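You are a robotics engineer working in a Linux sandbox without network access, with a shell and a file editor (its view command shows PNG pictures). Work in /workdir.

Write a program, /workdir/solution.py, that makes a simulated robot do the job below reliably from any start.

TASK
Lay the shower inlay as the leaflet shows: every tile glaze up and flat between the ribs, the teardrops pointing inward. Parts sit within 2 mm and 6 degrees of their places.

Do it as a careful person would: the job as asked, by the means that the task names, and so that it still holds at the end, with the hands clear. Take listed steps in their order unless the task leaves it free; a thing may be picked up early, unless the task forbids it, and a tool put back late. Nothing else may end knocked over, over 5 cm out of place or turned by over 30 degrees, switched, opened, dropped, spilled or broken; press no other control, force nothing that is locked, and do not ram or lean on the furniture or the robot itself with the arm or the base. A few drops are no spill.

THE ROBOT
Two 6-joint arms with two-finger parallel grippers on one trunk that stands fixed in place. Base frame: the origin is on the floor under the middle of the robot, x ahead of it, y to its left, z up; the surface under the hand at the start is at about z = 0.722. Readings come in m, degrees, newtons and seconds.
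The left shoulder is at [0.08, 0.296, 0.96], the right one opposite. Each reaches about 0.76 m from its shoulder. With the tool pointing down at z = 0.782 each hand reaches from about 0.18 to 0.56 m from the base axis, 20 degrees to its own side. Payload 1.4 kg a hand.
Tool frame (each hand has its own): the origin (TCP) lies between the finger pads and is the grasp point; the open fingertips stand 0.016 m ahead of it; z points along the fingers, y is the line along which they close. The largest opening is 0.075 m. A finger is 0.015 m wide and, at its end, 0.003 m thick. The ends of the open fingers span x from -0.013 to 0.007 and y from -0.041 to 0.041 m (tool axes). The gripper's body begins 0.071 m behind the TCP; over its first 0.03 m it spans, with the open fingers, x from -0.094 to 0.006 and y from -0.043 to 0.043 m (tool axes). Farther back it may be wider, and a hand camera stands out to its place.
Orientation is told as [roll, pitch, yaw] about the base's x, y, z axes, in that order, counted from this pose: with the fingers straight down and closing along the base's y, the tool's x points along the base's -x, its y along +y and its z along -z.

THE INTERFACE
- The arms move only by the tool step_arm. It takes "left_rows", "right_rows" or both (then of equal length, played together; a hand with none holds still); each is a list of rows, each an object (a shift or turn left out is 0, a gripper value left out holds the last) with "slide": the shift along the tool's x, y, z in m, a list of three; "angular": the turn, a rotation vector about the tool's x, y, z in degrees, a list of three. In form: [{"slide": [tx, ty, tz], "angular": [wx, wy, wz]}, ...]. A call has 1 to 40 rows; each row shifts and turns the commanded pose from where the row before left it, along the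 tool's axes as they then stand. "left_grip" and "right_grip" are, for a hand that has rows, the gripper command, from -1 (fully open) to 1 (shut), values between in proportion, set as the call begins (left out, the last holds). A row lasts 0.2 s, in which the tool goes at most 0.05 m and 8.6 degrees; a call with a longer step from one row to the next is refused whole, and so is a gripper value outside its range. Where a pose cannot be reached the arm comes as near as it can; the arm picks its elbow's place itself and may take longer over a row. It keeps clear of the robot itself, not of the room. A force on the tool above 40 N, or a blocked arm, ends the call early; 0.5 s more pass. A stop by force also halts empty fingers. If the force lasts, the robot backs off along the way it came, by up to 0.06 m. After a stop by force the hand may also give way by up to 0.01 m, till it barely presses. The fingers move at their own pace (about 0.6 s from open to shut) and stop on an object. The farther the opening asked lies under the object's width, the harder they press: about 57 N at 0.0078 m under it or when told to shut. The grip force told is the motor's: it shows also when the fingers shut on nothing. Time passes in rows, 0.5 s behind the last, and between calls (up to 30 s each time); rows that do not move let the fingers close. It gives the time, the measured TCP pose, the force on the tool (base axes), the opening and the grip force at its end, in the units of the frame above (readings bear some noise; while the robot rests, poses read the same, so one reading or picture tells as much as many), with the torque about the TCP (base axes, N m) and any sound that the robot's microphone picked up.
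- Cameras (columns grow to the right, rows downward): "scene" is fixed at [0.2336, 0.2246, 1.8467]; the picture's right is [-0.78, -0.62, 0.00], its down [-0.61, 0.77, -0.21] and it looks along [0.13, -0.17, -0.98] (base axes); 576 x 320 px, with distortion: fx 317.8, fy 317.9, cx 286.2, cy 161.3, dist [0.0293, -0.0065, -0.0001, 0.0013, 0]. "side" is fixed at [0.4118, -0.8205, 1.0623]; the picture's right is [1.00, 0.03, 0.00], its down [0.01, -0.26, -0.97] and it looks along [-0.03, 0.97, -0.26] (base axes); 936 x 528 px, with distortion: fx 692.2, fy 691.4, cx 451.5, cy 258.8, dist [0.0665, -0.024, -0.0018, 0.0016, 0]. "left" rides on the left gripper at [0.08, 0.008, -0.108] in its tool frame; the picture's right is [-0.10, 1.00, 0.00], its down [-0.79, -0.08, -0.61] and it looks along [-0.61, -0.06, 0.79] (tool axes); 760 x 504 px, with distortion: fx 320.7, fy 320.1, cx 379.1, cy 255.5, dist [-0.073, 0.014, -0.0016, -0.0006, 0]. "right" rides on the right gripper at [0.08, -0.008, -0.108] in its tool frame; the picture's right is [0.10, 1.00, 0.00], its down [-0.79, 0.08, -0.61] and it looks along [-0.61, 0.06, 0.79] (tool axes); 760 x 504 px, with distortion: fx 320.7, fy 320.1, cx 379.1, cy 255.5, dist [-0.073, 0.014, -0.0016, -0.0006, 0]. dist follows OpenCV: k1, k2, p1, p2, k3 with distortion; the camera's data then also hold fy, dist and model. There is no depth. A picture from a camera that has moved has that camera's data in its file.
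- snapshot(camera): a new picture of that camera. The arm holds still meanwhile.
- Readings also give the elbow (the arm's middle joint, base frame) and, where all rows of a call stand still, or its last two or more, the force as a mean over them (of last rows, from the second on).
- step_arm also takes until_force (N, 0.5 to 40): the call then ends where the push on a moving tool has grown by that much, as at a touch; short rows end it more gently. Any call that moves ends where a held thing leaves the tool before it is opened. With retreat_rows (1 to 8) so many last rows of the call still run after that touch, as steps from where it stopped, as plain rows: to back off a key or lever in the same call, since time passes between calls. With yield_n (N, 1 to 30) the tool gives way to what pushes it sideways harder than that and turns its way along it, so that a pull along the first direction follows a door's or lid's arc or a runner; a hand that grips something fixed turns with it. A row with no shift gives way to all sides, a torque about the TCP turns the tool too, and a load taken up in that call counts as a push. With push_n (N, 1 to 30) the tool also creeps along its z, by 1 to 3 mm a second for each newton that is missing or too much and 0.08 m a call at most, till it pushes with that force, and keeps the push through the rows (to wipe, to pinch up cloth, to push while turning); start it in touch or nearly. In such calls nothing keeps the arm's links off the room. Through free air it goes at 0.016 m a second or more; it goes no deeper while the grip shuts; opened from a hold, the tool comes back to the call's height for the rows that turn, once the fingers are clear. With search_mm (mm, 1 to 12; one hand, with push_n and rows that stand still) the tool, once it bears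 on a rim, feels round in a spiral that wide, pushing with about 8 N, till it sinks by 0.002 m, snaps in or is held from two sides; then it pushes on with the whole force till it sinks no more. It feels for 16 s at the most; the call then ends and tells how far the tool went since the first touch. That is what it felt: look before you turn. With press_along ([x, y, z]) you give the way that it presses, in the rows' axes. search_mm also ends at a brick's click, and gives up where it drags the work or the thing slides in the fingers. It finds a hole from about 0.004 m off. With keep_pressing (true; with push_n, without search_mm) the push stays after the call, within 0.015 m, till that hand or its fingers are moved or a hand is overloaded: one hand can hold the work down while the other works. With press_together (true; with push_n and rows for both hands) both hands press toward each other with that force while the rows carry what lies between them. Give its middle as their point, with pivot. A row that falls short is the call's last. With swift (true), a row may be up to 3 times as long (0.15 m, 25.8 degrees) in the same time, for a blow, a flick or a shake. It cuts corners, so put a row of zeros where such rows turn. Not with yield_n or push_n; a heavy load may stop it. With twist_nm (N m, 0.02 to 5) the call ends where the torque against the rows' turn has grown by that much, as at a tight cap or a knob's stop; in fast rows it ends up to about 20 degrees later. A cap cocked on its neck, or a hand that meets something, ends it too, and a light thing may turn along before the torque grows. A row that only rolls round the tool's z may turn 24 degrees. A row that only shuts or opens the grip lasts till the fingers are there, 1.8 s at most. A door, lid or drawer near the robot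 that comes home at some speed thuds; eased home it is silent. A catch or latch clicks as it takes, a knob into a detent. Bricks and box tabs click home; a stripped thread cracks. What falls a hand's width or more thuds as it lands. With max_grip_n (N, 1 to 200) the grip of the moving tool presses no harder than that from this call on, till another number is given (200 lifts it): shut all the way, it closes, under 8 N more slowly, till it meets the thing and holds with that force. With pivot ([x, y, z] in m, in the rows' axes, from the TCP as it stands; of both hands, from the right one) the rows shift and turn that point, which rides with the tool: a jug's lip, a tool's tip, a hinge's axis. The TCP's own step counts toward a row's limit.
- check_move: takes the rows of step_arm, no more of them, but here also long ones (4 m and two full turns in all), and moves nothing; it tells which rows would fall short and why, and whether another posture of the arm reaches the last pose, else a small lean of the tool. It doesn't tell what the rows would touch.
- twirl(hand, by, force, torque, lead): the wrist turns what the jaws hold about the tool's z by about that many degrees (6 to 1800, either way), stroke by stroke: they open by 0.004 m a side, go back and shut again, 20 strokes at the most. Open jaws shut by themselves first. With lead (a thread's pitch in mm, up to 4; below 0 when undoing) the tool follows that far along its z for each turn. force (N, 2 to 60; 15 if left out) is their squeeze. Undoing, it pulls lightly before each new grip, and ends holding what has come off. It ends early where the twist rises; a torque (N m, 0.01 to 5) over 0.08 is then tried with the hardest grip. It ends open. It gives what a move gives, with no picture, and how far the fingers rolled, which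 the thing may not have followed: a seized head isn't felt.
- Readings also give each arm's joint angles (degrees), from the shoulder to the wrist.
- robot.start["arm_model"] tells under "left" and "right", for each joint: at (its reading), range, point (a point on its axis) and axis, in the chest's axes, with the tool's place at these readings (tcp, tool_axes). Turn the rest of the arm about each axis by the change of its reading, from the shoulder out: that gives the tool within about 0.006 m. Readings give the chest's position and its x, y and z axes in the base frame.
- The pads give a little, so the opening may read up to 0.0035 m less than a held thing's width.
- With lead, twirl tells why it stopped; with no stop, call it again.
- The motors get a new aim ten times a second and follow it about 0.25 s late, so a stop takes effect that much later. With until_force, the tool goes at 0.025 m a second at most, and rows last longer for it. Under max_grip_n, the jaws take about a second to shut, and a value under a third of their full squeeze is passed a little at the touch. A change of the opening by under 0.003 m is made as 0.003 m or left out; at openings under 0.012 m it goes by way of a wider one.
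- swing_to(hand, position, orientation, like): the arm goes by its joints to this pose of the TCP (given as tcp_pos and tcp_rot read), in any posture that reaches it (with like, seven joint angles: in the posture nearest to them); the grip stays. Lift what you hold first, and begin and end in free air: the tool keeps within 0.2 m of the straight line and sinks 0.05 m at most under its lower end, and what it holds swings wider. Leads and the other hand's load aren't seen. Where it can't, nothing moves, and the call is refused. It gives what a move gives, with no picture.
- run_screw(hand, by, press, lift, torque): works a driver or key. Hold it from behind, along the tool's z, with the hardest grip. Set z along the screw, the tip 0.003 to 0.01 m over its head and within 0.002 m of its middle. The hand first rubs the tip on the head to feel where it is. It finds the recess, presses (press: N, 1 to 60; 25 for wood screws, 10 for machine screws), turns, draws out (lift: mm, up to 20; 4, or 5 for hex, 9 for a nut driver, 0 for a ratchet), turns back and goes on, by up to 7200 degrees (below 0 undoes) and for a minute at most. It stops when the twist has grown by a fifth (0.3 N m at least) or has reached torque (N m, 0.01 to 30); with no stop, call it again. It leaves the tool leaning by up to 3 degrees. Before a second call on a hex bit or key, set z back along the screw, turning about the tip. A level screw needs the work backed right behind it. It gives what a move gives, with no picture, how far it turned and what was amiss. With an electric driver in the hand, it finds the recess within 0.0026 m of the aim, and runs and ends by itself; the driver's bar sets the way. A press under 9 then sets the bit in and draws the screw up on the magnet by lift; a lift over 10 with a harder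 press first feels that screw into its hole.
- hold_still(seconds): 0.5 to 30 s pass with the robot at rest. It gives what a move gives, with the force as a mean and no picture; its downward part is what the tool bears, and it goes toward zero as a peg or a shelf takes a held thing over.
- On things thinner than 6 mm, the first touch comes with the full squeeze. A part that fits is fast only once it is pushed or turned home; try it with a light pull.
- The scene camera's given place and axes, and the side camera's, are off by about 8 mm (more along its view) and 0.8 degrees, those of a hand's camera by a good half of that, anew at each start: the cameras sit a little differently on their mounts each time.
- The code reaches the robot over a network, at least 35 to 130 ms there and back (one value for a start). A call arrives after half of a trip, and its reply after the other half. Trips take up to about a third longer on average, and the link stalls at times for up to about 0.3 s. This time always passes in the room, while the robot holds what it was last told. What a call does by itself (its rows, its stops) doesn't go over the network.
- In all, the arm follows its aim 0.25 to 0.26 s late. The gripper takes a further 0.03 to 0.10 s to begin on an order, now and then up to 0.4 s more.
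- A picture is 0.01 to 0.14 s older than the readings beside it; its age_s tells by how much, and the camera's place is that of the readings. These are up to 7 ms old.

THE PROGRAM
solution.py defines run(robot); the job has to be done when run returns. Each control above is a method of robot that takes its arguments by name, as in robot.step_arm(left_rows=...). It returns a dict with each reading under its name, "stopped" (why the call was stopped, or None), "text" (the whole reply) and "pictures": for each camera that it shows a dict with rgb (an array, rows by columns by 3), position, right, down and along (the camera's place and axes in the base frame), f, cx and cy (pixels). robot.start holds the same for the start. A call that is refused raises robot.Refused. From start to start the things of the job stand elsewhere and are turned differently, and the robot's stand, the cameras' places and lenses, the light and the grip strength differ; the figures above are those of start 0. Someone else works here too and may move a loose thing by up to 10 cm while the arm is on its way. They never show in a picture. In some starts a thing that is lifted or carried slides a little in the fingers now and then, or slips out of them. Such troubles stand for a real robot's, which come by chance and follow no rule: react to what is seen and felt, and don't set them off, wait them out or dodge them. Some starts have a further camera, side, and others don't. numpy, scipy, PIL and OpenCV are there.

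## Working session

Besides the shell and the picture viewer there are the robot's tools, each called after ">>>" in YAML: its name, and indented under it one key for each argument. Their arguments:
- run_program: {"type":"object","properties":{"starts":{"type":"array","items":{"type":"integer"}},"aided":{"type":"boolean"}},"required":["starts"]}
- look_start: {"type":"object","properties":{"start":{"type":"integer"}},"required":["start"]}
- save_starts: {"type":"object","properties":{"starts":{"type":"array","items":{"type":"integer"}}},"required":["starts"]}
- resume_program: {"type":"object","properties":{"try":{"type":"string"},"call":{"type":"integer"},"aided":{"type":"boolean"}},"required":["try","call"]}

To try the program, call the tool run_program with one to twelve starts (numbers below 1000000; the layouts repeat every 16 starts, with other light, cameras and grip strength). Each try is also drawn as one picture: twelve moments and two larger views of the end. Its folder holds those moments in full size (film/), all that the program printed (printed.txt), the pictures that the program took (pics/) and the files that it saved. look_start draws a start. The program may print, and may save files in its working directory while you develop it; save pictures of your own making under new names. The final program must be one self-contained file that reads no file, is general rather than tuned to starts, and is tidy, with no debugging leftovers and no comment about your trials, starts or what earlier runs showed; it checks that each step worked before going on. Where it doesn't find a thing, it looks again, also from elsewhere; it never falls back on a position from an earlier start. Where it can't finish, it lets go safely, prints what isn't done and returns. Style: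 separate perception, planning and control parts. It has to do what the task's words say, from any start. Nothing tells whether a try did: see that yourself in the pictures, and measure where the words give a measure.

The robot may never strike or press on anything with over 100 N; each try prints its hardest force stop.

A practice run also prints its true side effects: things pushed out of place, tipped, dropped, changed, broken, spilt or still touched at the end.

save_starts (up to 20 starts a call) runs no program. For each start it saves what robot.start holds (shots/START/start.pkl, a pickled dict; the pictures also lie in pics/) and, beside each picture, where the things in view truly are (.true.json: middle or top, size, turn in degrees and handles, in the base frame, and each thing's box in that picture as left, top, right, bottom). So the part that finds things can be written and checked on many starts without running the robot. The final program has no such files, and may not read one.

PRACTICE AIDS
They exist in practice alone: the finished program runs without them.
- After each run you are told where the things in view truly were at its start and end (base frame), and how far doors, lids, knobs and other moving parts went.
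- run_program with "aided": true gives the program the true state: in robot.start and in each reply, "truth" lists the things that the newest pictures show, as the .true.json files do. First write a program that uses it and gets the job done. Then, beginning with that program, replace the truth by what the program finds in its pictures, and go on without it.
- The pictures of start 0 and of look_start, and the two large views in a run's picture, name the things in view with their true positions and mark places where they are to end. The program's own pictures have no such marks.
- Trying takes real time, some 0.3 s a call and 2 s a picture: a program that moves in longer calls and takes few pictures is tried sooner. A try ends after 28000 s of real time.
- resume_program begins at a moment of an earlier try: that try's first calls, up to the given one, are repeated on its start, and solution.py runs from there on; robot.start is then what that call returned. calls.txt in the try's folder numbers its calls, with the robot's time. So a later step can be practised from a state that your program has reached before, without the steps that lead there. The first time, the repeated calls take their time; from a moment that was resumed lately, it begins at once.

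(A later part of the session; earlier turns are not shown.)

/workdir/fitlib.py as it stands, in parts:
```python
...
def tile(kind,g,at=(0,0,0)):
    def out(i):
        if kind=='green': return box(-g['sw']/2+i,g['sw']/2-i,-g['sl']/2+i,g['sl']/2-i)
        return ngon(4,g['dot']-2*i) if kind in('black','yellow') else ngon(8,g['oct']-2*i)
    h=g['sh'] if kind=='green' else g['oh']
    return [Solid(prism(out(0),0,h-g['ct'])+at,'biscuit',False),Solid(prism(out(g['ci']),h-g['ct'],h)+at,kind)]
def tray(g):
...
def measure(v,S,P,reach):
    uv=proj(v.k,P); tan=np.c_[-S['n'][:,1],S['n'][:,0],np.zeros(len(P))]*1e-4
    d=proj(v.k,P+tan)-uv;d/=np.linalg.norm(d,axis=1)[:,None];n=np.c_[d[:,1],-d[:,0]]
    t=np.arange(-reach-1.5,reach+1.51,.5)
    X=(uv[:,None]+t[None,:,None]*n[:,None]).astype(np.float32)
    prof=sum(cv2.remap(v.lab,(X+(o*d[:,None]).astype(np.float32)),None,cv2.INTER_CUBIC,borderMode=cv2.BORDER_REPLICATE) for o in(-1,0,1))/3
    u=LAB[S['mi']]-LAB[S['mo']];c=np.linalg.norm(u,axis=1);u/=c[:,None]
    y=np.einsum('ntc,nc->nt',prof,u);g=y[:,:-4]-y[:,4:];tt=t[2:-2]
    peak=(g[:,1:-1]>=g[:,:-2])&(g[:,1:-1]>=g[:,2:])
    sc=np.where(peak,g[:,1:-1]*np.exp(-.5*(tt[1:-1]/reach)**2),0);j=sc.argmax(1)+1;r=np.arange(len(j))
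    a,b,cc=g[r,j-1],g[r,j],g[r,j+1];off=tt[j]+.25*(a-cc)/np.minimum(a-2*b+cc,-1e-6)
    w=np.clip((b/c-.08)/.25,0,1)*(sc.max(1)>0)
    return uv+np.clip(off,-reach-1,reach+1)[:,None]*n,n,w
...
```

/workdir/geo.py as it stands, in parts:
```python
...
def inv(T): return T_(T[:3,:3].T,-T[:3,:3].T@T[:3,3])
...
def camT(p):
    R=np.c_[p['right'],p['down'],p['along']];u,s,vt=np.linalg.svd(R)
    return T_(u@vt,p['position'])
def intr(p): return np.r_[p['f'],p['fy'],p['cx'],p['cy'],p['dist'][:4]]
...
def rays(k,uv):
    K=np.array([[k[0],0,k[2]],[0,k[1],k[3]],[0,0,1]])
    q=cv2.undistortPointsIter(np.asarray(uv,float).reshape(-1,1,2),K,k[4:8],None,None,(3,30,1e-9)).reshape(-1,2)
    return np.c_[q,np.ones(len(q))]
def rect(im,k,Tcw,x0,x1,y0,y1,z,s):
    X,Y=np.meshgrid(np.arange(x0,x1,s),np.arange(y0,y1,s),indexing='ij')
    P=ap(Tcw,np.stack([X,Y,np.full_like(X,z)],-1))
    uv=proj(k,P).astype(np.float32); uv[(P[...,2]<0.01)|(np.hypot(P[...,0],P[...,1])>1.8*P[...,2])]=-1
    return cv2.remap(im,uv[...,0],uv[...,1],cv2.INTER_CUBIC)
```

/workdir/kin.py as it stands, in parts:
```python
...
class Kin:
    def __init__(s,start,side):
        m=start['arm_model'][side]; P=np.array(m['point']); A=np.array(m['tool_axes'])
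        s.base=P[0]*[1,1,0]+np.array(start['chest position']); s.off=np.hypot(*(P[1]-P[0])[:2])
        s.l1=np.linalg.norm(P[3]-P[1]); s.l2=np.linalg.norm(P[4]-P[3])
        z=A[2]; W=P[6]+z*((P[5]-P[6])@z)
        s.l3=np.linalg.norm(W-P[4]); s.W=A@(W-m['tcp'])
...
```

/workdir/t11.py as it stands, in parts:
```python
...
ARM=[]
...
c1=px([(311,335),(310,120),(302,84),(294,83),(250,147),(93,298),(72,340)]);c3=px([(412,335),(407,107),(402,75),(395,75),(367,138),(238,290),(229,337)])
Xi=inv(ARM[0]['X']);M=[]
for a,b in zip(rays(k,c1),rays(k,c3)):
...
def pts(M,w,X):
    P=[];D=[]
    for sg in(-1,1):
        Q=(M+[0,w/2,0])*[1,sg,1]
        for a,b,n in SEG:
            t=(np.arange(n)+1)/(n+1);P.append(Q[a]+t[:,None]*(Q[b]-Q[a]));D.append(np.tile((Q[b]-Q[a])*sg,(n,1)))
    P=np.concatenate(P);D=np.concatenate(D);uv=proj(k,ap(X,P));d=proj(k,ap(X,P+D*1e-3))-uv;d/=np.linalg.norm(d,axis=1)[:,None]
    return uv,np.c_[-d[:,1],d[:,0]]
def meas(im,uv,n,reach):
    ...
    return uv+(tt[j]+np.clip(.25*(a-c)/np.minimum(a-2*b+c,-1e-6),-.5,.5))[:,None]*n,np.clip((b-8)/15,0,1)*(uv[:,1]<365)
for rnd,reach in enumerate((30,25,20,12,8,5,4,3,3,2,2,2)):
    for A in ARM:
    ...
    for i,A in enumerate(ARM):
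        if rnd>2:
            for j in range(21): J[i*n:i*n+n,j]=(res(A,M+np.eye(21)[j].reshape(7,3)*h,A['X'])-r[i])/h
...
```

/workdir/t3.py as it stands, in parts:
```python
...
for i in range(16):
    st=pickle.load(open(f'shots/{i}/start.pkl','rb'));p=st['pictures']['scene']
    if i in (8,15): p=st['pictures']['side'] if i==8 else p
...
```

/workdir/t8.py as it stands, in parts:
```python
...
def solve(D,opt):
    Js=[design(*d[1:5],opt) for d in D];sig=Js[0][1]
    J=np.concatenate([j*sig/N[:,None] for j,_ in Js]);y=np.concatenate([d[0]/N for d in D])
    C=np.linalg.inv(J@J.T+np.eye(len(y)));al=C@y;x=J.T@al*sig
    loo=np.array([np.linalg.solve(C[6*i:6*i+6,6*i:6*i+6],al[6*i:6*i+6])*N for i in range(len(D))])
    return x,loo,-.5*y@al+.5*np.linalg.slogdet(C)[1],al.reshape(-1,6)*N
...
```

View /workdir/tmp/a.png

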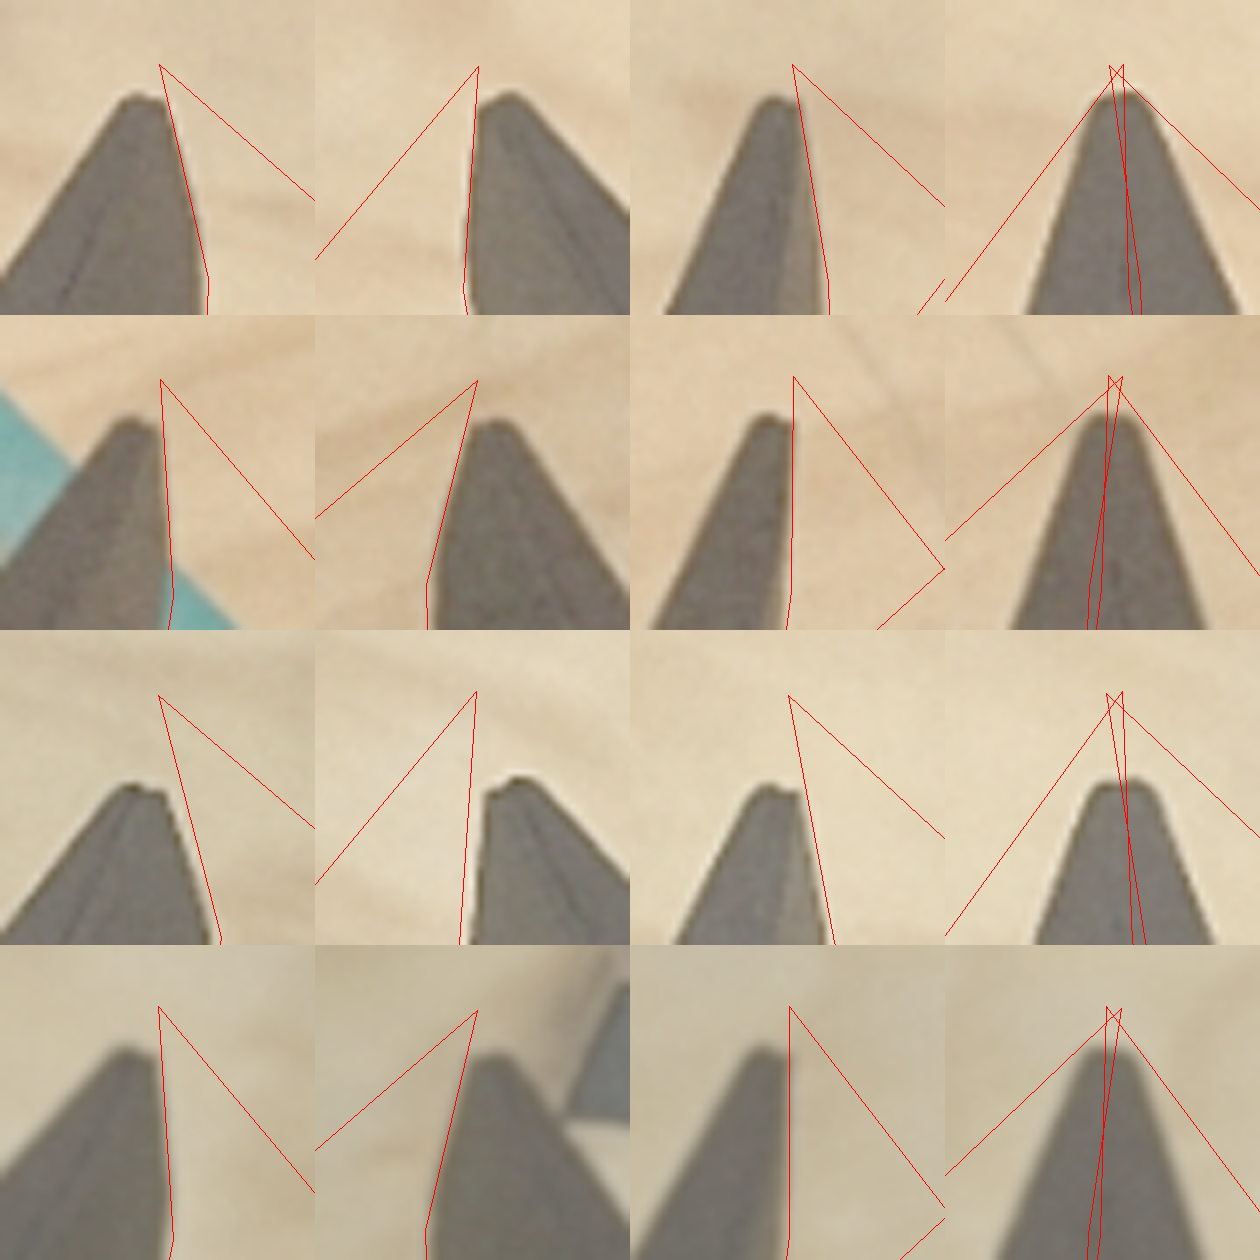

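```bash
cd /workdir && python - <<'E'
s=open('t11.py').read()
s=s.replace("return uv,np.c_[-d[:,1],d[:,0]]","return uv,np.c_[d[:,1],-d[:,0]]")
s=s.replace("Xi=inv(ARM[0]['X']);M=[]","""def tips(im):
    g=(im<90).astype(np.uint8);g[:170]=0;g=cv2.morphologyEx(g,cv2.MORPH_OPEN,np.ones((3,3)))
    n,l=cv2.connectedComponents(g);m=l==np.bincount(l[440:500,300:460].ravel())[1:].argmax()+1
    o=[]
    for a,b in((250,390),(390,540)):
        y,x=np.nonzero(m[:,a:b]);o.append([x[y<=y.min()+1].mean()+a,y.min()-.5])
    return np.array(o)
for A in ARM:
    r=rays(k,tips(A['v'][0][0]));y=A['X'][:3,1];t=np.linalg.lstsq(np.c_[-r[0],r[1]],y*.0775,rcond=None)[0];c=(r*t[:,None]).mean(0)
    A['X'][:3,3]+=c-ap(A['X'],np.array([.004,0,.016]));print(A['name'],(inv(A['X'])[:3,3]-inv(A['X0'])[:3,3])*1e3)
Xi=inv(ARM[0]['X']);M=[]""")
s=s.replace("(30,25,20,12,8,5,4,3,3,2,2,2)","(6,6,6,6,5,5,4,3,3,2,2,2)").replace("if rnd>2:","if rnd>=0:")
open('t11.py','w').write(s)
E
OMP_NUM_THREADS=1 python t11.py
```

```text
[[-0.1  -0.79 -0.61  0.08]
 [ 1.   -0.08 -0.06  0.01]
 [-0.   -0.61  0.79 -0.11]
 [ 0.    0.    0.    1.  ]] [[ 0.1  -0.79 -0.61  0.08]
 [ 1.    0.08  0.06 -0.01]
 [-0.   -0.61  0.79 -0.11]
 [ 0.    0.    0.    1.  ]]
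(1, 'left') [-4.4  -5.25 -0.81]
(1, 'right') [ 0.04 -2.29  0.83]
(2, 'left') [-7.05  0.28  9.46]
(2, 'right') [ 3.   -0.63  2.  ]
(3, 'left') [-2.7   0.18 -0.09]
(3, 'right') [ 2.78  3.82 -1.75]
(5, 'left') [-14.48  -1.05  16.61]
(5, 'right') [ 7.71 -1.46 -1.03]
(12, 'left') [ 4.05  6.46 -6.76]
(12, 'right') [-15.11   2.09  10.8 ]
(29, 'left') [-12.52   2.85   7.7 ]
(29, 'right') [-11.25   1.71  14.07]
[[-48.61   2.45 -25.67]
 [ -7.04  -0.38  14.43]
 [  2.87   0.03  17.24]
 [  4.05   1.72  16.09]
 [  3.8    6.93 -10.65]
 [  2.53  26.32 -50.41]
 [  3.62  24.95 -59.7 ]]
[[-44.45   1.76 -29.8 ]
 [ -8.14  -0.34  10.79]
 [  4.72   0.19  15.89]
 [  6.21   2.65  15.2 ]
 [  6.37   7.55 -12.95]
 [  6.52  22.82 -49.71]
 [  8.37  24.27 -58.24]]
(1, 'left') [-1.33 -5.15 -3.96] [ 0.07 -0.05 -0.25] 0.11 [0.04, 0.03, -0.01, -0.03, -0.01]
(1, 'right') [ 3.35 -1.26 -2.21] [0.11 0.04 0.62] 0.14 [-0.03, -0.06, -0.08, -0.02, -0.03]
(2, 'left') [-4.2   0.22  6.07] [-0.18  0.13  0.16] 0.13 [0.05, -0.01, -0.07, -0.02, 0.03]
(2, 'right') [ 5.73  0.09 -1.16] [0.17 0.14 0.38] 0.11 [0.04, -0.02, 0.01, -0.02, 0.05]
(3, 'left') [ 1.01  0.28 -3.18] [ 0.08 -0.31 -0.19] 0.12 [0.01, -0.03, -0.06, 0.01, 0.03]
(3, 'right') [ 5.57  2.04 -4.81] [-0.62  0.08 -0.15] 0.13 [0.01, -0.05, -0.05, -0.02, -0.01]
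(5, 'left') [-11.79  -0.73  13.  ] [ 0.01  0.28 -0.04] 0.13 [0.08, 0.06, 0.0, -0.02, 0.02]
(5, 'right') [10.27 -2.05 -4.41] [-0.33  0.34  0.21] 0.1 [0.03, 0.05, 0.0, 0.02, 0.06]
(12, 'left') [ 7.82  4.71 -9.44] [-0.32 -0.24 -0.75] 0.12 [0.05, -0.01, 0.02, 0.03, 0.09]
(12, 'right') [-4.11  4.3  -0.59] [-0.18  0.16  0.1 ] 0.14 [-0.01, -0.05, -0.03, -0.08, -0.08]
(29, 'left') [-9.07  3.36  4.5 ] [ 0.24 -0.15 -0.33] 0.1 [0.03, 0.01, -0.01, -0.03, 0.06]
(29, 'right') [-2.51  2.78  5.94] [-0.12 -0.41 -0.16] 0.18 [-0.04, -0.06, -0.1, -0.05, -0.04]
```

View /workdir/tmp/a.png

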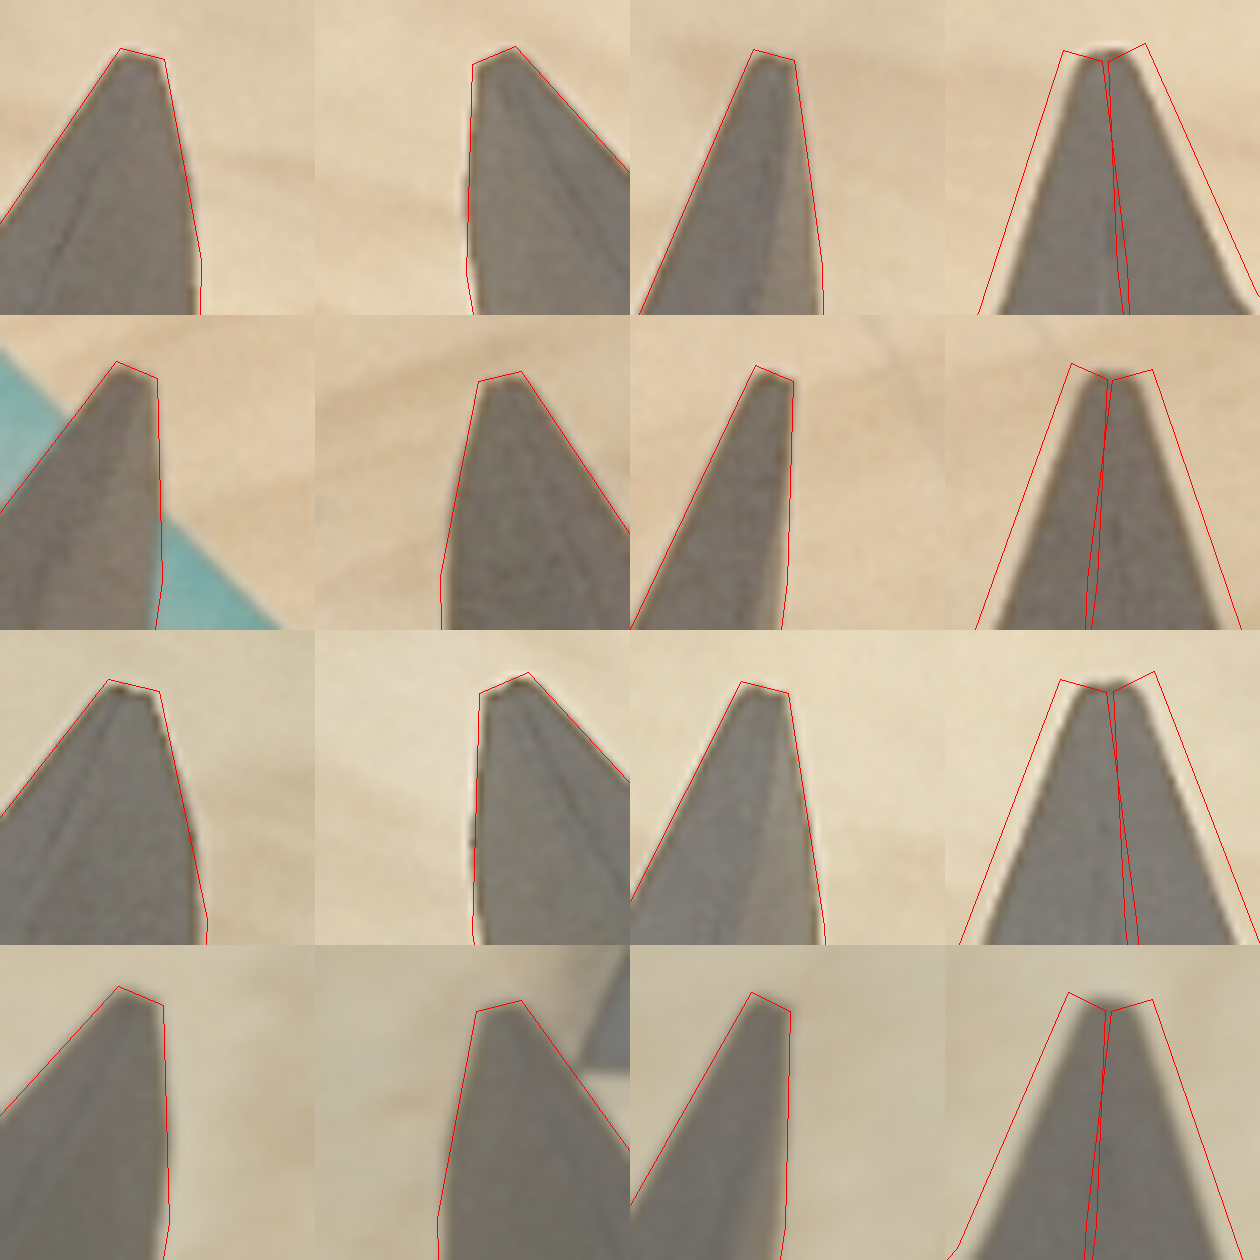

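```bash
cd /workdir && cat t3.py && cat > t3b.py <<'E'
from geo import *
T=[]
for st in range(16):
    s=pickle.load(open(f'shots/{st}/start.pkl','rb'));p=s['pictures']['scene']
    im=rect(p['rgb'],intr(p),inv(camT(p)),0.05,0.85,-.55,.65,.728,.0025)[...,::-1].copy()
    for y in(-.3,.3):
        for r,c in((.48,(0,255,0)),(.57,(0,255,255)),(.66,(0,0,255))): cv2.circle(im,(int((y+.55)/.0025),int(.01/.0025)),int(r/.0025),c,1)
    im=im[::-1,::-1].copy();cv2.putText(im,str(st),(5,25),0,.9,(255,255,255),2);T.append(im)
cv2.imwrite('tmp/a.png',np.vstack([np.hstack(T[i*4:i*4+4]) for i in range(4)]))
E
python t3b.py
```

```text
from fitlib import *
import json
o=[]
for i in range(16):
    st=pickle.load(open(f'shots/{i}/start.pkl','rb'));p=st['pictures']['scene']
    if i in (8,15): p=st['pictures']['side'] if i==8 else p
    s=0.0022
    im=rect(p['rgb'][...,::-1].copy(),intr(p),inv(camT(p)),0.1,0.9,-0.55,0.65,0.735,s)
    for y in(.3,-.3):
        for r in(.5,.55,.6,.65): cv2.circle(im,(int((y+.55)/s),int((.06-.1)/s)),int(r/s),(255,0,0) if y>0 else (0,0,255),1)
    for x in(.5,.6,.7): cv2.line(im,(0,int((x-.1)/s)),(20,int((x-.1)/s)),(0,0,0),2)
    im=cv2.rotate(im,cv2.ROTATE_180);cv2.putText(im,str(i),(5,25),0,1,(0,255,255),2);o.append(im)
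cv2.imwrite('tmp/a.png',np.vstack([np.hstack(o[i*3:i*3+3]) for i in range(3)]))
cv2.imwrite('tmp/b.png',np.vstack([np.hstack((o+o)[i*3:i*3+3]) for i in range(3,6)]))
```

View /workdir/tmp/a.png

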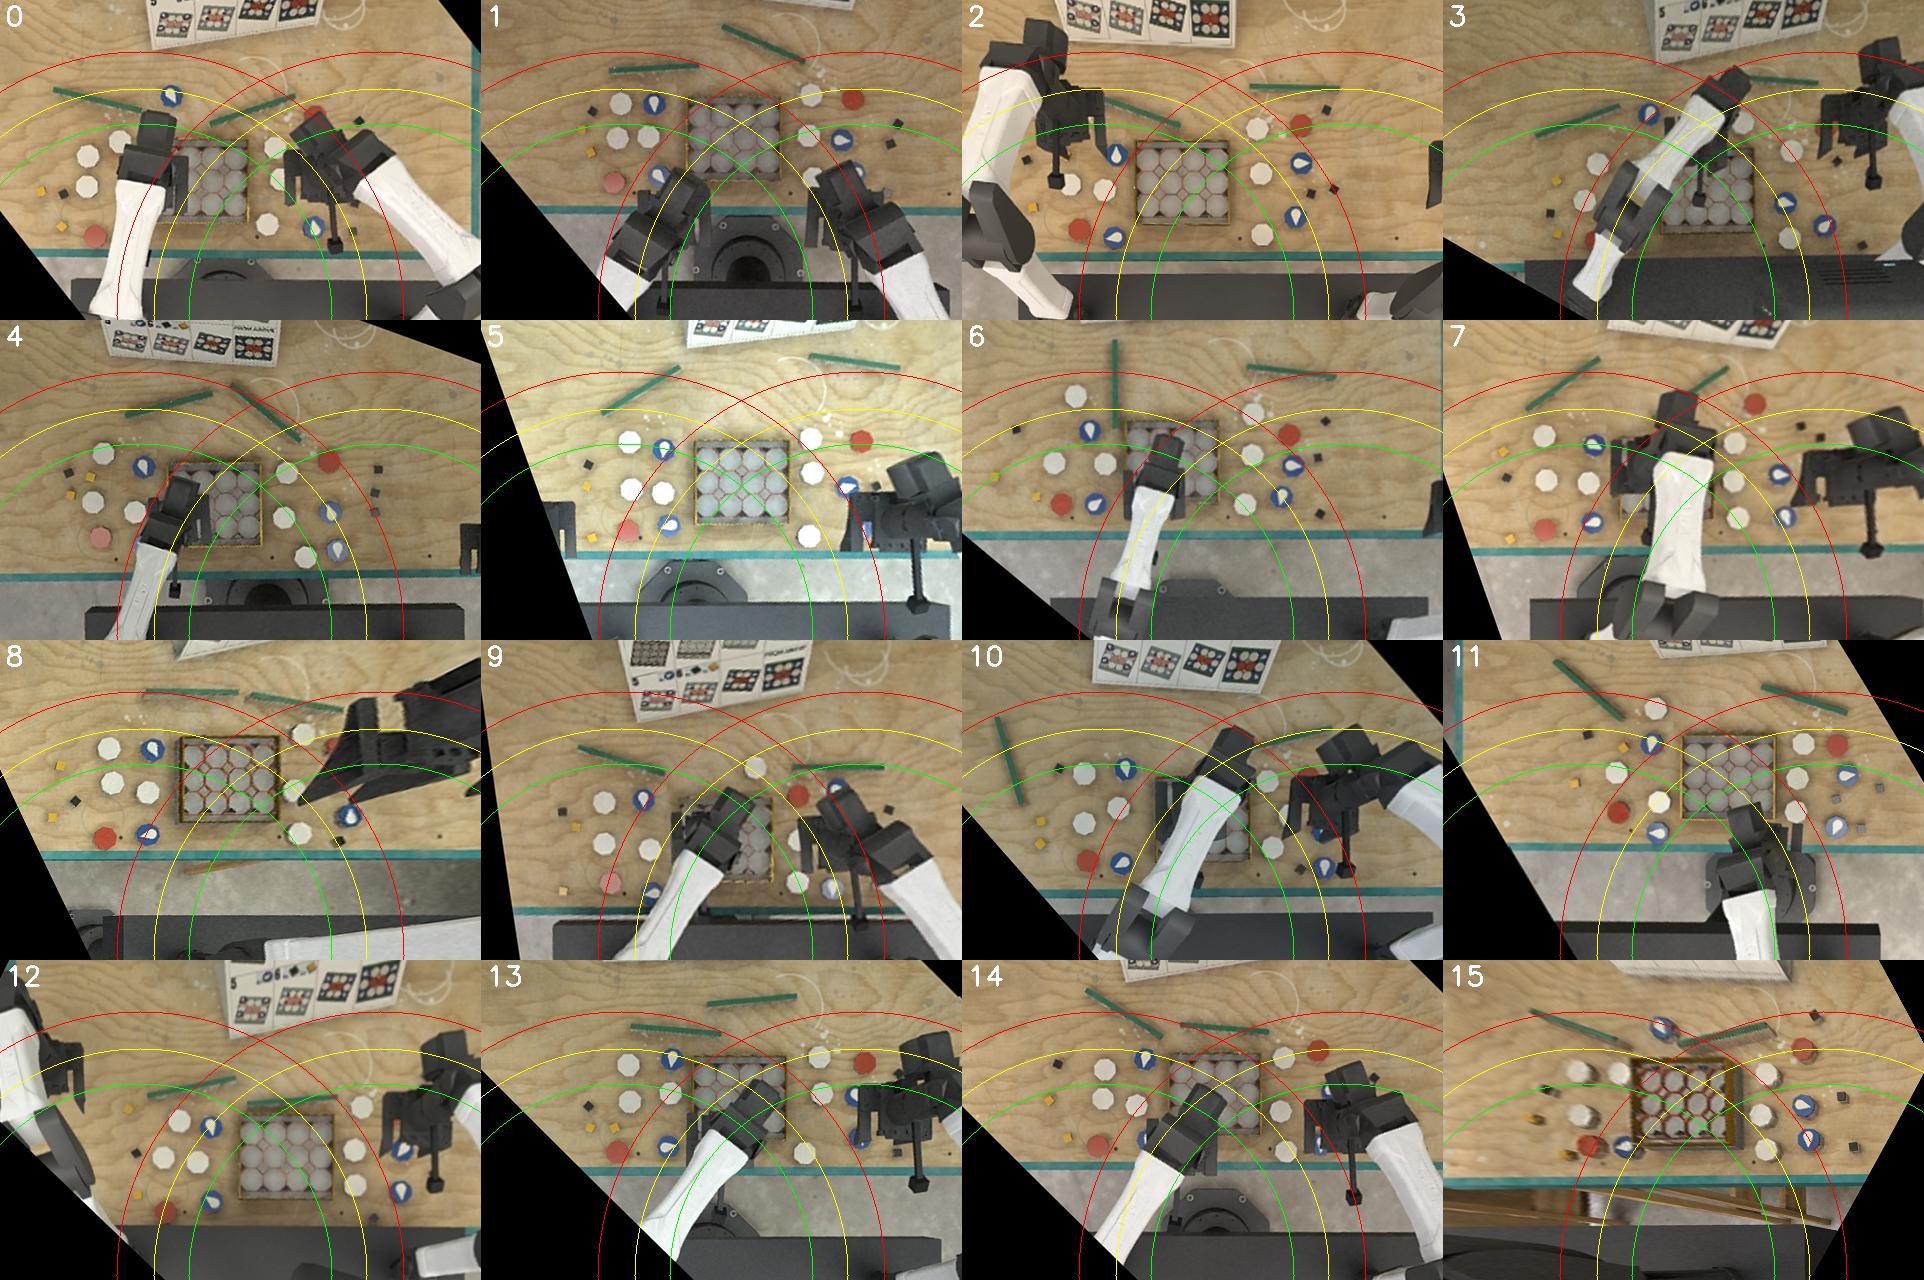

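```bash
mkdir -p /workdir/src && cd /workdir/src && cat > 00_head.py <<'E'
"""Lay the shower inlay: two strips, twelve octagons and six dots into a ribbed tray.

Perception fits solid models of the fingers, the tray and the tiles to the edges in the
hand cameras' pictures. Planning picks the arm, the grasp and the way. Control steers the
fingertips by what the camera sees, and the job checks every step in a new picture.

Lengths are in metres and angles in radians. A hand's frame has its origin between the
fingertips, x away from its camera, y along the closing line and z up along the fingers.
"""
import itertools

import cv2
import numpy as np
from scipy.spatial import ConvexHull
from scipy.spatial.transform import Rotation

MM = 1e-3
DEG = np.pi / 180

TABLE = 0.722
BOARD = 12.4 * MM
FLOOR = TABLE + BOARD
PITCH = 57 * MM
RIDGE = 4.15 * MM
RIM = 9.45 * MM
INNER = np.array([102.3, 115.07]) * MM
OUTER = np.array([104.8, 117.8]) * MM
CHANNEL = 94.3 * MM

SIZES = {
    "octagon": np.array([54.0, 54.0, 10.0]) * MM,
    "dot": np.array([21.4, 21.4, 10.0]) * MM,
    "strip": np.array([227.5, 15.2, 15.7]) * MM,
}
SHAPES = {"green": "strip", "red": "octagon", "white": "octagon", "blue": "octagon",
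          "black": "dot", "yellow": "dot"}
SYMMETRY = {"octagon": 8, "dot": 4, "strip": 2}
COLOURS = {
    "wood": (165, 140, 100), "board": (150, 145, 135), "rib": (165, 80, 40),
    "brass": (140, 110, 30), "biscuit": (125, 105, 88), "border": (45, 45, 45),
    "green": (60, 110, 80), "red": (170, 62, 48), "white": (205, 200, 185),
    "blue": (42, 72, 125), "black": (45, 43, 40), "yellow": (205, 160, 45),
}
MATERIALS = list(COLOURS)

# The outline of one finger as the hand's camera sees it, with the pad at y = 0.
FINGER = np.array([[49.45, 1.76, 45.7], [13.14, -0.34, 5.1], [0.28, 0.19, 0.0],
                   [-1.21, 2.65, 0.7], [-1.37, 7.55, 28.85], [-1.52, 22.82, 65.6],
                   [-3.37, 24.27, 74.1]]) * MM
WIDEST = 75 * MM


class Trouble(Exception):
    """A step did not work; the job looks again and tries anew."""


E
cat > 10_geometry.py <<'E'
# ======================================================================================
# Geometry
# ======================================================================================

def pose(rotation=np.eye(3), position=(0, 0, 0)):
    rotation, position = np.asarray(rotation), np.asarray(position)
    frame = np.zeros(np.broadcast_shapes(rotation.shape[:-2], position.shape[:-1]) + (4, 4))
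    frame[..., :3, :3], frame[..., :3, 3], frame[..., 3, 3] = rotation, position, 1
    return frame


def shift(x=0.0, y=0.0, z=0.0):
    return pose(position=(x, y, z))


def invert(frame):
    return np.linalg.inv(frame)


def apply(frame, points):
    return np.asarray(points) @ frame[:3, :3].T + frame[:3, 3]


def attitude(yaw, lean=0.0, roll=0.0):
    """Lean swings the fingertips away from the camera, roll swings them sideways."""
    angles = np.stack(np.broadcast_arrays(yaw, roll, np.negative(lean)), -1)
    turns = Rotation.from_euler("ZXY", angles.reshape(-1, 3)).as_matrix()
    return turns.reshape(angles.shape + (3,))


def angles_of(frame):
    yaw, roll, pitch = Rotation.from_matrix(frame[:3, :3]).as_euler("ZXY")
    return np.array([yaw, -pitch, roll])


def flat(x, y, z, yaw):
    return pose(attitude(yaw), (x, y, z))


def tilt_of(frame):
    return np.arccos(np.clip(frame[2, 2], -1, 1))


def wrap(angle, period=2 * np.pi):
    return (angle + period / 2) % period - period / 2


def displace(frame, twist):
    """Turn a frame about its own origin and shift it, both in the outer axes."""
    turn = Rotation.from_rotvec(twist[:3]).as_matrix()
    return pose(turn @ frame[:3, :3], frame[:3, 3] + twist[3:6])


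def twist_between(start, end):
    turn = Rotation.from_matrix(end[:3, :3] @ start[:3, :3].T).as_rotvec()
    return np.r_[turn, end[:3, 3] - start[:3, 3]]


def norm(vectors):
    return np.linalg.norm(vectors, axis=-1)


def unit(vectors):
    return vectors / np.maximum(norm(vectors), 1e-12)[..., None]


def rectangle(x0, x1, y0, y1):
    return np.array([[x0, y0], [x1, y0], [x1, y1], [x0, y1]])


def octagon(flats):
    angle = (np.arange(8) + 0.5) * 45 * DEG
    return np.c_[np.cos(angle), np.sin(angle)] * flats / 2 / np.cos(22.5 * DEG)


def prism(polygon, bottom, top):
    return np.array([[x, y, z] for z in (bottom, top) for x, y in polygon])


E
cat > 20_models.py <<'E'
# ======================================================================================
# Perception: models of the things
# ======================================================================================

class Solid:
    """A convex piece of one material."""

    def __init__(self, corners, material, tracked=True):
        self.corners = np.asarray(corners, float)
        self.material = MATERIALS.index(material)
        hull = ConvexHull(self.corners)
        alike = np.abs(hull.equations[:, None] - hull.equations).max(-1) < 1e-6
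        first, face = np.unique(alike.argmax(1), return_inverse=True)
        self.planes = hull.equations[first]
        self.edges = [(*self.corners[np.delete(triangle, k)],
                       self.planes[face[i], :3], self.planes[face[j], :3])
                      for i, triangle in enumerate(hull.simplices)
                      for k, j in enumerate(hull.neighbors[i]) if tracked and face[i] < face[j]]


class Model:
    """Solids in one frame, with points spread along their edges."""

    SPACING = 1.25 * MM

    def __init__(self, solids):
        self.solids = solids
        rows = []
        for index, solid in enumerate(solids):
            for start, end, left, right in solid.edges:
                length = norm(end - start)
                count = int(length / self.SPACING)
                for k in range(count if length > 3 * MM else 0):
                    part = (k + 0.5) / count
                    rows.append([*(start + part * (end - start)), *(end - start) / length,
                                 *left, *right, min(part, 1 - part) * length,
                                 k - count // 2, index])
        rows = np.array(rows)
        self.points, self.tangents, self.left, self.right = np.split(rows[:, :12], 4, axis=1)
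        self.to_corner = rows[:, 12]
        self.rank, self.solid = rows[:, 13:].astype(int).T


def tile_outline(shape, inset=0.0):
    x, y, _ = SIZES[shape] / 2 - inset
    return octagon(2 * x) if shape == "octagon" else rectangle(-x, x, -y, y)


def tile_model(kind):
    """The origin is the middle of the underside; a teardrop points along x."""
    shape = SHAPES[kind]
    height = SIZES[shape][2]
    return Model([Solid(prism(tile_outline(shape), 0, height - MM), "biscuit", False),
                  Solid(prism(tile_outline(shape, 0.4 * MM), height - MM, height), kind)])


def rib(start, end):
    along = unit(np.subtract(end, start))
    side = np.array([-along[1], along[0]]) * 0.885 * MM
    section = [(-1, 0), (1, 0), (-1, 2.6 * MM), (1, 2.6 * MM), (0, RIDGE)]
    return Solid([[*(point + k * side), z] for point in (start, end) for k, z in section], "rib")


def tray_model():
    """The origin is the middle of the pockets' floor; y runs along the long side."""
    solids, seen = [], set()
    cell = octagon(PITCH)
    for i, j, k in itertools.product((-1, 0, 1), (-1.5, -0.5, 0.5, 1.5), range(8)):
        start, end = cell[[k - 1, k]] + np.array([i, j]) * PITCH
        u, v = np.round((start + end) / 2 / PITCH, 2)
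        if (u, v) not in seen and abs(u) < 1.5 and abs(v) < 2:
            seen.add((u, v))
            solids.append(rib(start, end))
    u, v = INNER
    wall = 2.3 * MM
    edge = np.array([1.5, 2]) * PITCH - 1.5 * MM
    leg = 12.8 * MM
    for s in (-1, 1):
        solids.append(rib(np.array([s * 1.5, -2]) * PITCH, np.array([s * 1.5, 2]) * PITCH))
        for bar in (rectangle(s * u, s * (u + wall), -v - wall, v + wall),
                    rectangle(-u, u, s * v, s * (v + wall))):
            solids.append(Solid(prism(bar, 0, RIM), "brass"))
        a, b = s * edge
        border = [[(a, y - leg), (a, y + leg), (a - s * leg, y)] for y in (-PITCH, 0, PITCH)]
        border += [[(x - leg, b), (x + leg, b), (x, b - s * leg)] for x in (-PITCH / 2, PITCH / 2)]
        border += [[(a, t * b), (a, t * (b - s * leg)), (a - s * leg, t * b)] for t in (-1, 1)]
        solids += [Solid(prism(triangle, 0, RIM), "border", False) for triangle in border]
    board = rectangle(-OUTER[0], OUTER[0], -OUTER[1], OUTER[1])
    return Model(solids + [Solid(prism(board, -BOARD, 0), "board", False)])


TILE_MODELS = {kind: tile_model(kind) for kind in SHAPES}
TRAY_MODEL = tray_model()


class Body:
    """A model at a pose. The spread (turn, shift) says how far a fit may move it."""

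    def __init__(self, model, where, spread=None):
        self.model, self.pose, self.spread = model, where, spread
        self.in_hand = False
        self.score, self.seen = 0.0, 0


class Tile(Body):
    def __init__(self, kind, where, spread=None):
        super().__init__(TILE_MODELS[kind], where, spread)
        self.kind, self.shape = kind, SHAPES[kind]
        self.length, self.width, self.height = SIZES[self.shape]

    def middle(self):
        return apply(self.pose, (0, 0, self.height / 2))


def spread(tilt, yaw, across, height):
    """Standard deviations, given in degrees and millimetres."""
    return np.array([tilt * DEG, tilt * DEG, yaw * DEG, across * MM, across * MM, height * MM])


E
cat > 30_vision.py <<'E'
# ======================================================================================
# Perception: pictures and edge fits
# ======================================================================================

OPPONENT = np.array([[0.2, 0.2, 0.2], [0.7, -0.7, 0.0], [0.3, 0.3, -0.6]], np.float32)
TONES = np.array(list(COLOURS.values())) @ OPPONENT.T
GLAZES = [MATERIALS.index(kind) for kind in SHAPES]


def camera_pose(picture):
    u, _, vt = np.linalg.svd(np.c_[picture["right"], picture["down"], picture["along"]])
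    return pose(u @ vt, picture["position"])


def pick_pixels(image, pixels):
    pixels = pixels.astype(np.float32)
    return cv2.remap(image, pixels, None, cv2.INTER_CUBIC, borderMode=cv2.BORDER_REPLICATE)


def finger_outlines(opening):
    return [(FINGER + [0, opening / 2, 0]) * [1, side, 1] for side in (-1, 1)]


class View:
    """A hand camera's picture, with the hand's pose and how uncertain that pose is."""

    def __init__(self, picture, hand, covariance, mount, opening):
        self.rgb = np.asarray(picture["rgb"])
        self.tones = cv2.GaussianBlur(self.rgb.astype(np.float32) @ OPPONENT.T, (0, 0), 0.6)
        self.focal = np.array([picture["f"], picture.get("fy", picture["f"])])
        self.centre = np.array([picture["cx"], picture["cy"]])
        self.distortion = list(picture.get("dist", [0] * 4))[:4]
        self.hand, self.covariance = hand, covariance
        self.mount, self.opening = mount, opening
        self.free = self._beside_gripper()

    def camera(self):
        return self.hand @ self.mount

    def project(self, points):
        """Pixels of points given in the camera's frame."""
        k1, k2, p1, p2 = self.distortion
        depth = np.maximum(points[..., 2], 1e-3)
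        x, y = np.clip(points[..., 0] / depth, -2, 2), np.clip(points[..., 1] / depth, -2, 2)
        r = x * x + y * y
        gain = 1 + r * (k1 + r * k2) + 2 * (p1 * y + p2 * x)
        return np.stack([x * gain + p2 * r, y * gain + p1 * r], -1) * self.focal + self.centre

    def pixels_of(self, points):
        return self.project(apply(invert(self.camera()), points))

    def is_free(self, pixels):
        last = np.array(self.free.shape[::-1]) - 1
        index = np.clip(np.round(pixels).astype(int), 0, last)
        return self.free[index[..., 1], index[..., 0]]

    def _beside_gripper(self):
        covered = np.zeros(self.rgb.shape[:2], np.uint8)
        covered[[0, -1]] = covered[:, [0, -1]] = 1
        half = max(self.opening / 2 + 25 * MM, 45 * MM)
        body = np.array([[-4 * MM, -half, 70 * MM], [-4 * MM, half, 70 * MM],
                         [60 * MM, half, 110 * MM], [60 * MM, -half, 110 * MM]])
        for outline in finger_outlines(self.opening) + [body]:
            if outline is not body:
                outline = np.r_[outline, outline[[-1, 0]] + [50 * MM, 0, 35 * MM]]
            pixels = self.project(apply(invert(self.mount), outline))
            cv2.fillPoly(covered, [np.round(pixels).astype(np.int32)], 1)
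        return cv2.dilate(covered, cv2.getStructuringElement(cv2.MORPH_ELLIPSE, (7, 7))) == 0


def first_hits(solids, directions):
    """For rays (x, y, 1) from the camera, the index of the nearest solid, or -1."""
    order = np.argsort(directions[:, 0])
    rays = np.c_[directions[order], np.ones(len(order))]
    across = rays[:, 0].copy()
    depth, hit = np.full(len(rays), np.inf), np.full(len(rays), -1)
    for number, (solid, frame) in enumerate(solids):
        corners = apply(frame, solid.corners)
        if corners[:, 2].max() < 0.01:
            continue
        outline = corners[:, :2] / np.maximum(corners[:, 2:], 1e-3)
        low, high = outline.min(0), outline.max(0)
        first, last = np.searchsorted(across, (low[0], high[0]))
        down = rays[first:last, 1]
        near = first + np.flatnonzero((down >= low[1]) & (down <= high[1]))
        if not len(near):
            continue
        normals = solid.planes[:, :3] @ frame[:3, :3].T
        slope = normals @ rays[near].T + 1e-12
        reach = (normals @ frame[:3, 3] - solid.planes[:, 3])[:, None] / slope
        enter = np.where(slope < 0, reach, 0).max(0)
        closer = (enter < np.where(slope > 0, reach, np.inf).min(0)) & (enter < depth[near])
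        depth[near[closer]], hit[near[closer]] = enter[closer], number
    hit[order] = hit.copy()
    return hit


class Edges:
    """The points at which the fitted bodies should show an edge in a view."""

    STEP = 3.0
    PROBES = np.array([-1.6, -0.3, 0.5, 2.0])

    def __init__(self, view, fitted, others):
        bodies = list(fitted) + list(others)
        frames = [invert(view.camera()) @ body.pose for body in bodies]
        solids = [(solid, frame) for body, frame in zip(bodies, frames)
                  for solid in body.model.solids]
        first = np.cumsum([0] + [len(body.model.solids) for body in bodies])
        rows = np.concatenate([self._outline(view, body.model, frames[k], k, first[k])
                               for k, body in enumerate(fitted)])
        probes = rows[:, 6:8] + self.PROBES[:, None, None] * rows[:, 8:10] / view.focal[0]
        hit = first_hits(solids, probes.reshape(-1, 2)).reshape(4, -1)
        material = np.array([solid.material for solid, _ in solids] + [0])[hit]
        clean = ((hit[1] == rows[:, 11]) & (material[0] == material[1])
                 & (material[1] != material[2]) & (material[2] == material[3]))
        rows = rows[clean]
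        self.points, self.tangents, self.outward = rows[:, :3], rows[:, 3:6], rows[:, 8:10]
        self.owner = rows[:, 10].astype(int)
        self.inside, self.outside = material[1:3, clean]

    def _outline(self, view, model, frame, owner, first):
        sight = invert(frame)[:3, 3] - model.points
        rim = np.flatnonzero((sight * model.left).sum(1) * (sight * model.right).sum(1) < 0)
        points = apply(frame, model.points[rim])
        tangents = model.tangents[rim] @ frame[:3, :3].T
        pixels = view.project(points)
        scale = norm(view.project(points + tangents * MM) - pixels) / MM + 1e-9
        stride = np.clip(np.round(self.STEP / scale / model.SPACING), 1, 99)
        keep = ((points[:, 2] > 0.02) & view.is_free(pixels) & (model.rank[rim] % stride == 0)
                & (model.to_corner[rim] * scale > 1.8))
        rim, points, tangents = rim[keep], points[keep], tangents[keep]
        normal = np.cross(points, tangents)
        bulge = (model.left[rim] + model.right[rim]) @ frame[:3, :3].T
        outward = unit(normal[:, :2]) * np.sign((normal * bulge).sum(1))[:, None]
        return np.c_[points, tangents, points[:, :2] / points[:, 2:], outward,
                     np.full(len(rim), owner), first + model.solid[rim]]

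    def place(self, frames, vectors, shifted=True):
        """Carry each point or direction by the frame of the body that it belongs to."""
        own = np.array(frames)[self.owner]
        return np.einsum("nij,nj->ni", own[:, :3, :3], vectors) + own[:, :3, 3] * shifted


def search_edges(view, pixels, normals, contrast, reach):
    """Find a step of the given colour contrast along each normal; also say how clear it is."""
    steps = np.arange(-reach - 1.5, reach + 1.51, 0.5)
    line = pixels[:, None] + steps[:, None] * normals[:, None]
    along = (normals @ [[0, 1], [-1, 0]])[:, None]
    profile = sum(pick_pixels(view.tones, line + k * along) for k in (-1, 0, 1)) / 3
    level = np.einsum("ntc,nc->nt", profile, unit(contrast))
    fall = level[:, :-4] - level[:, 4:]
    before, here, after = fall[:, :-2], fall[:, 1:-1], fall[:, 2:]
    steps = steps[3:-3]
    merit = here * (here >= before) * (here >= after) * np.exp(-0.5 * (steps / reach) ** 2)
    best = np.arange(len(pixels)), merit.argmax(1)
    bend = np.minimum(before[best] - 2 * here[best] + after[best], -1e-6)
    offset = steps[best[1]] + np.clip(0.25 * (before[best] - after[best]) / bend, -0.5, 0.5)
    clarity = np.clip((here[best] / np.maximum(norm(contrast), 30) - 0.08) / 0.22, 0, 1)
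    return pixels + offset[:, None] * normals, clarity * (merit.max(1) > 0)


def pixel_gradient(view, points, normals):
    base = view.project(points)
    return np.stack([((view.project(points + 1e-6 * axis) - base) * normals).sum(1) * 1e6
                     for axis in np.eye(3)], 1)


def fit(view, bodies, others=(), reaches=(6, 4, 2.5, 2), hold_camera=False):
    """Move the hand and the bodies, each within its spread, till their edges meet the picture's.

    The unknowns are the hand's twist and, for each body, its twist and an offset in pixels
    that takes up the blur. Sets each body's score: the share of its edges that was found.
    """
    count = 6 + 7 * len(bodies)
    prior = np.zeros((count, count))
    prior[:6, :6] = np.eye(6) * 1e14 if hold_camera else np.linalg.inv(view.covariance)
    for k, body in enumerate(bodies):
        deviation = np.r_[np.full(6, 1e-7) if body.spread is None else body.spread, 0.2]
        block = slice(6 + 7 * k, 13 + 7 * k)
        axes = np.eye(7)
        axes[:3, :3] = axes[3:6, 3:6] = body.pose[:3, :3]
        prior[block, block] = axes @ np.diag(deviation ** -2.0) @ axes.T
        body.score, body.seen = 0.0, 0
    hand_before, poses_before = view.hand, [body.pose for body in bodies]
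    free = np.array([not body.in_hand for body in bodies])
    state, edges = np.zeros(count), None
    for turn, reach in enumerate(reaches):
        if turn % 2 == 0:
            edges = Edges(view, bodies, others)
        if len(edges.owner) < 4:
            return
        frames = [invert(view.camera()) @ body.pose for body in bodies]
        if turn % 2 == 0:
            local = edges.place(invert(frames), edges.points)
            tangents = edges.tangents
        points = edges.place(frames, local)
        pixels = view.project(points)
        normals = unit(view.project(points + 1e-5 * tangents) - pixels) @ [[0, 1], [-1, 0]]
        normals *= np.sign((normals * edges.outward).sum(1))[:, None]
        inside = TONES[edges.inside]
        glazed = np.isin(edges.inside, GLAZES)
        shown = pick_pixels(view.tones, (pixels - (reach + 1.5) * normals)[:, None])[:, 0]
        inside[glazed] = shown[glazed]
        found, clarity = search_edges(view, pixels, normals, inside - TONES[edges.outside], reach)
        for step in range(4):
            camera = view.camera()
            world = edges.place([body.pose for body in bodies], local)
            points = apply(invert(camera), world)
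            miss = ((found - view.project(points)) * normals).sum(1) - state[12::7][edges.owner]
            weight = clarity / (1 + (miss / max(0.5, 0.5 * reach * 0.6 ** step)) ** 2)
            slope = pixel_gradient(view, points, normals) @ camera[:3, :3].T
            origins = np.array([body.pose[:3, 3] for body in bodies])[edges.owner]
            by_hand = -np.c_[np.cross(world - view.hand[:3, 3], slope), slope]
            by_body = np.c_[np.cross(world - origins, slope), slope, np.ones(len(miss))]
            jacobian = np.c_[by_hand * free[edges.owner, None], by_body]
            normal, pull = prior.copy(), -prior @ state
            for k in np.unique(edges.owner):
                own = edges.owner == k
                index = np.r_[:6, 6 + 7 * k:13 + 7 * k]
                weighted = jacobian[own].T * weight[own]
                normal[np.ix_(index, index)] += weighted @ jacobian[own]
                pull[index] += weighted @ miss[own]
            state += np.linalg.solve(normal, pull)
            view.hand = displace(hand_before, state[:6])
            for k, body in enumerate(bodies):
                body.pose = displace(poses_before[k], state[6 + 7 * k:])
                if body.in_hand:
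                    body.pose = view.hand @ invert(hand_before) @ body.pose
    if not hold_camera:
        view.covariance = np.linalg.inv(normal)[:6, :6]
    for k, body in enumerate(bodies):
        own = edges.owner == k
        body.seen = own.sum()
        body.score = (clarity * (np.abs(miss) < 1))[own].sum() / max(body.seen, 1)
    return edges, pixels, miss, clarity


def finger_points(opening):
    """Points along both fingers' outlines, and the outlines' directions there."""
    points, tangents = [], []
    for side, outline in zip((-1, 1), finger_outlines(opening)):
        for start, end, count in zip(outline, outline[1:], (18, 5, 2, 10, 14)):
            part = np.arange(1, count + 1)[:, None] / (count + 1)
            points.append(start + part * (end - start))
            tangents.append(np.tile(side * (end - start), (count, 1)))
    return np.concatenate(points), unit(np.concatenate(tangents))


def find_mount(views):
    """The camera's pose on the hand, from the fingers' outlines at several openings."""
    def outline(view, frame):
        points, tangents = finger_points(view.opening)
        seen = apply(frame, points)
        pixels = view.project(seen)
        along = view.project(apply(frame, points + 1e-5 * tangents)) - pixels
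        return seen, pixels, unit(along) @ [[0, -1], [1, 0]]

    nominal = invert(views[0].mount)
    lateral, depth = np.arange(-14, 14.1, 1) * MM, np.arange(-32, 32.1, 2) * MM
    grid = np.array(list(itertools.product(lateral, lateral, depth)))
    merit = 0
    for view in views:
        seen, _, normals = outline(view, nominal)
        light = cv2.GaussianBlur(np.minimum(view.tones[..., 0], 70), (0, 0), 1.5)
        pixels = view.project(seen[::2] + grid[:, None]).astype(np.float32)
        for axis, gradient in enumerate(np.gradient(light)[::-1]):
            merit = merit + cv2.remap(gradient, pixels, None, cv2.INTER_LINEAR) @ normals[::2, axis]
    state = np.r_[0, 0, 0, grid[merit.argmax()]]
    prior = np.diag(np.r_[[0.5 * DEG] * 3, [8 * MM] * 3] ** -2.0)
    for reach in (4, 3, 3, 2, 2, 2):
        frame = displace(nominal, state)
        normal, pull, hits = prior.copy(), -prior @ state, []
        for view in views:
            seen, pixels, normals = outline(view, frame)
            darker = np.tile([-40.0, 0, 0], (len(seen), 1))
            found, clarity = search_edges(view, pixels, normals, darker, reach)
            miss = ((found - pixels) * normals).sum(1)
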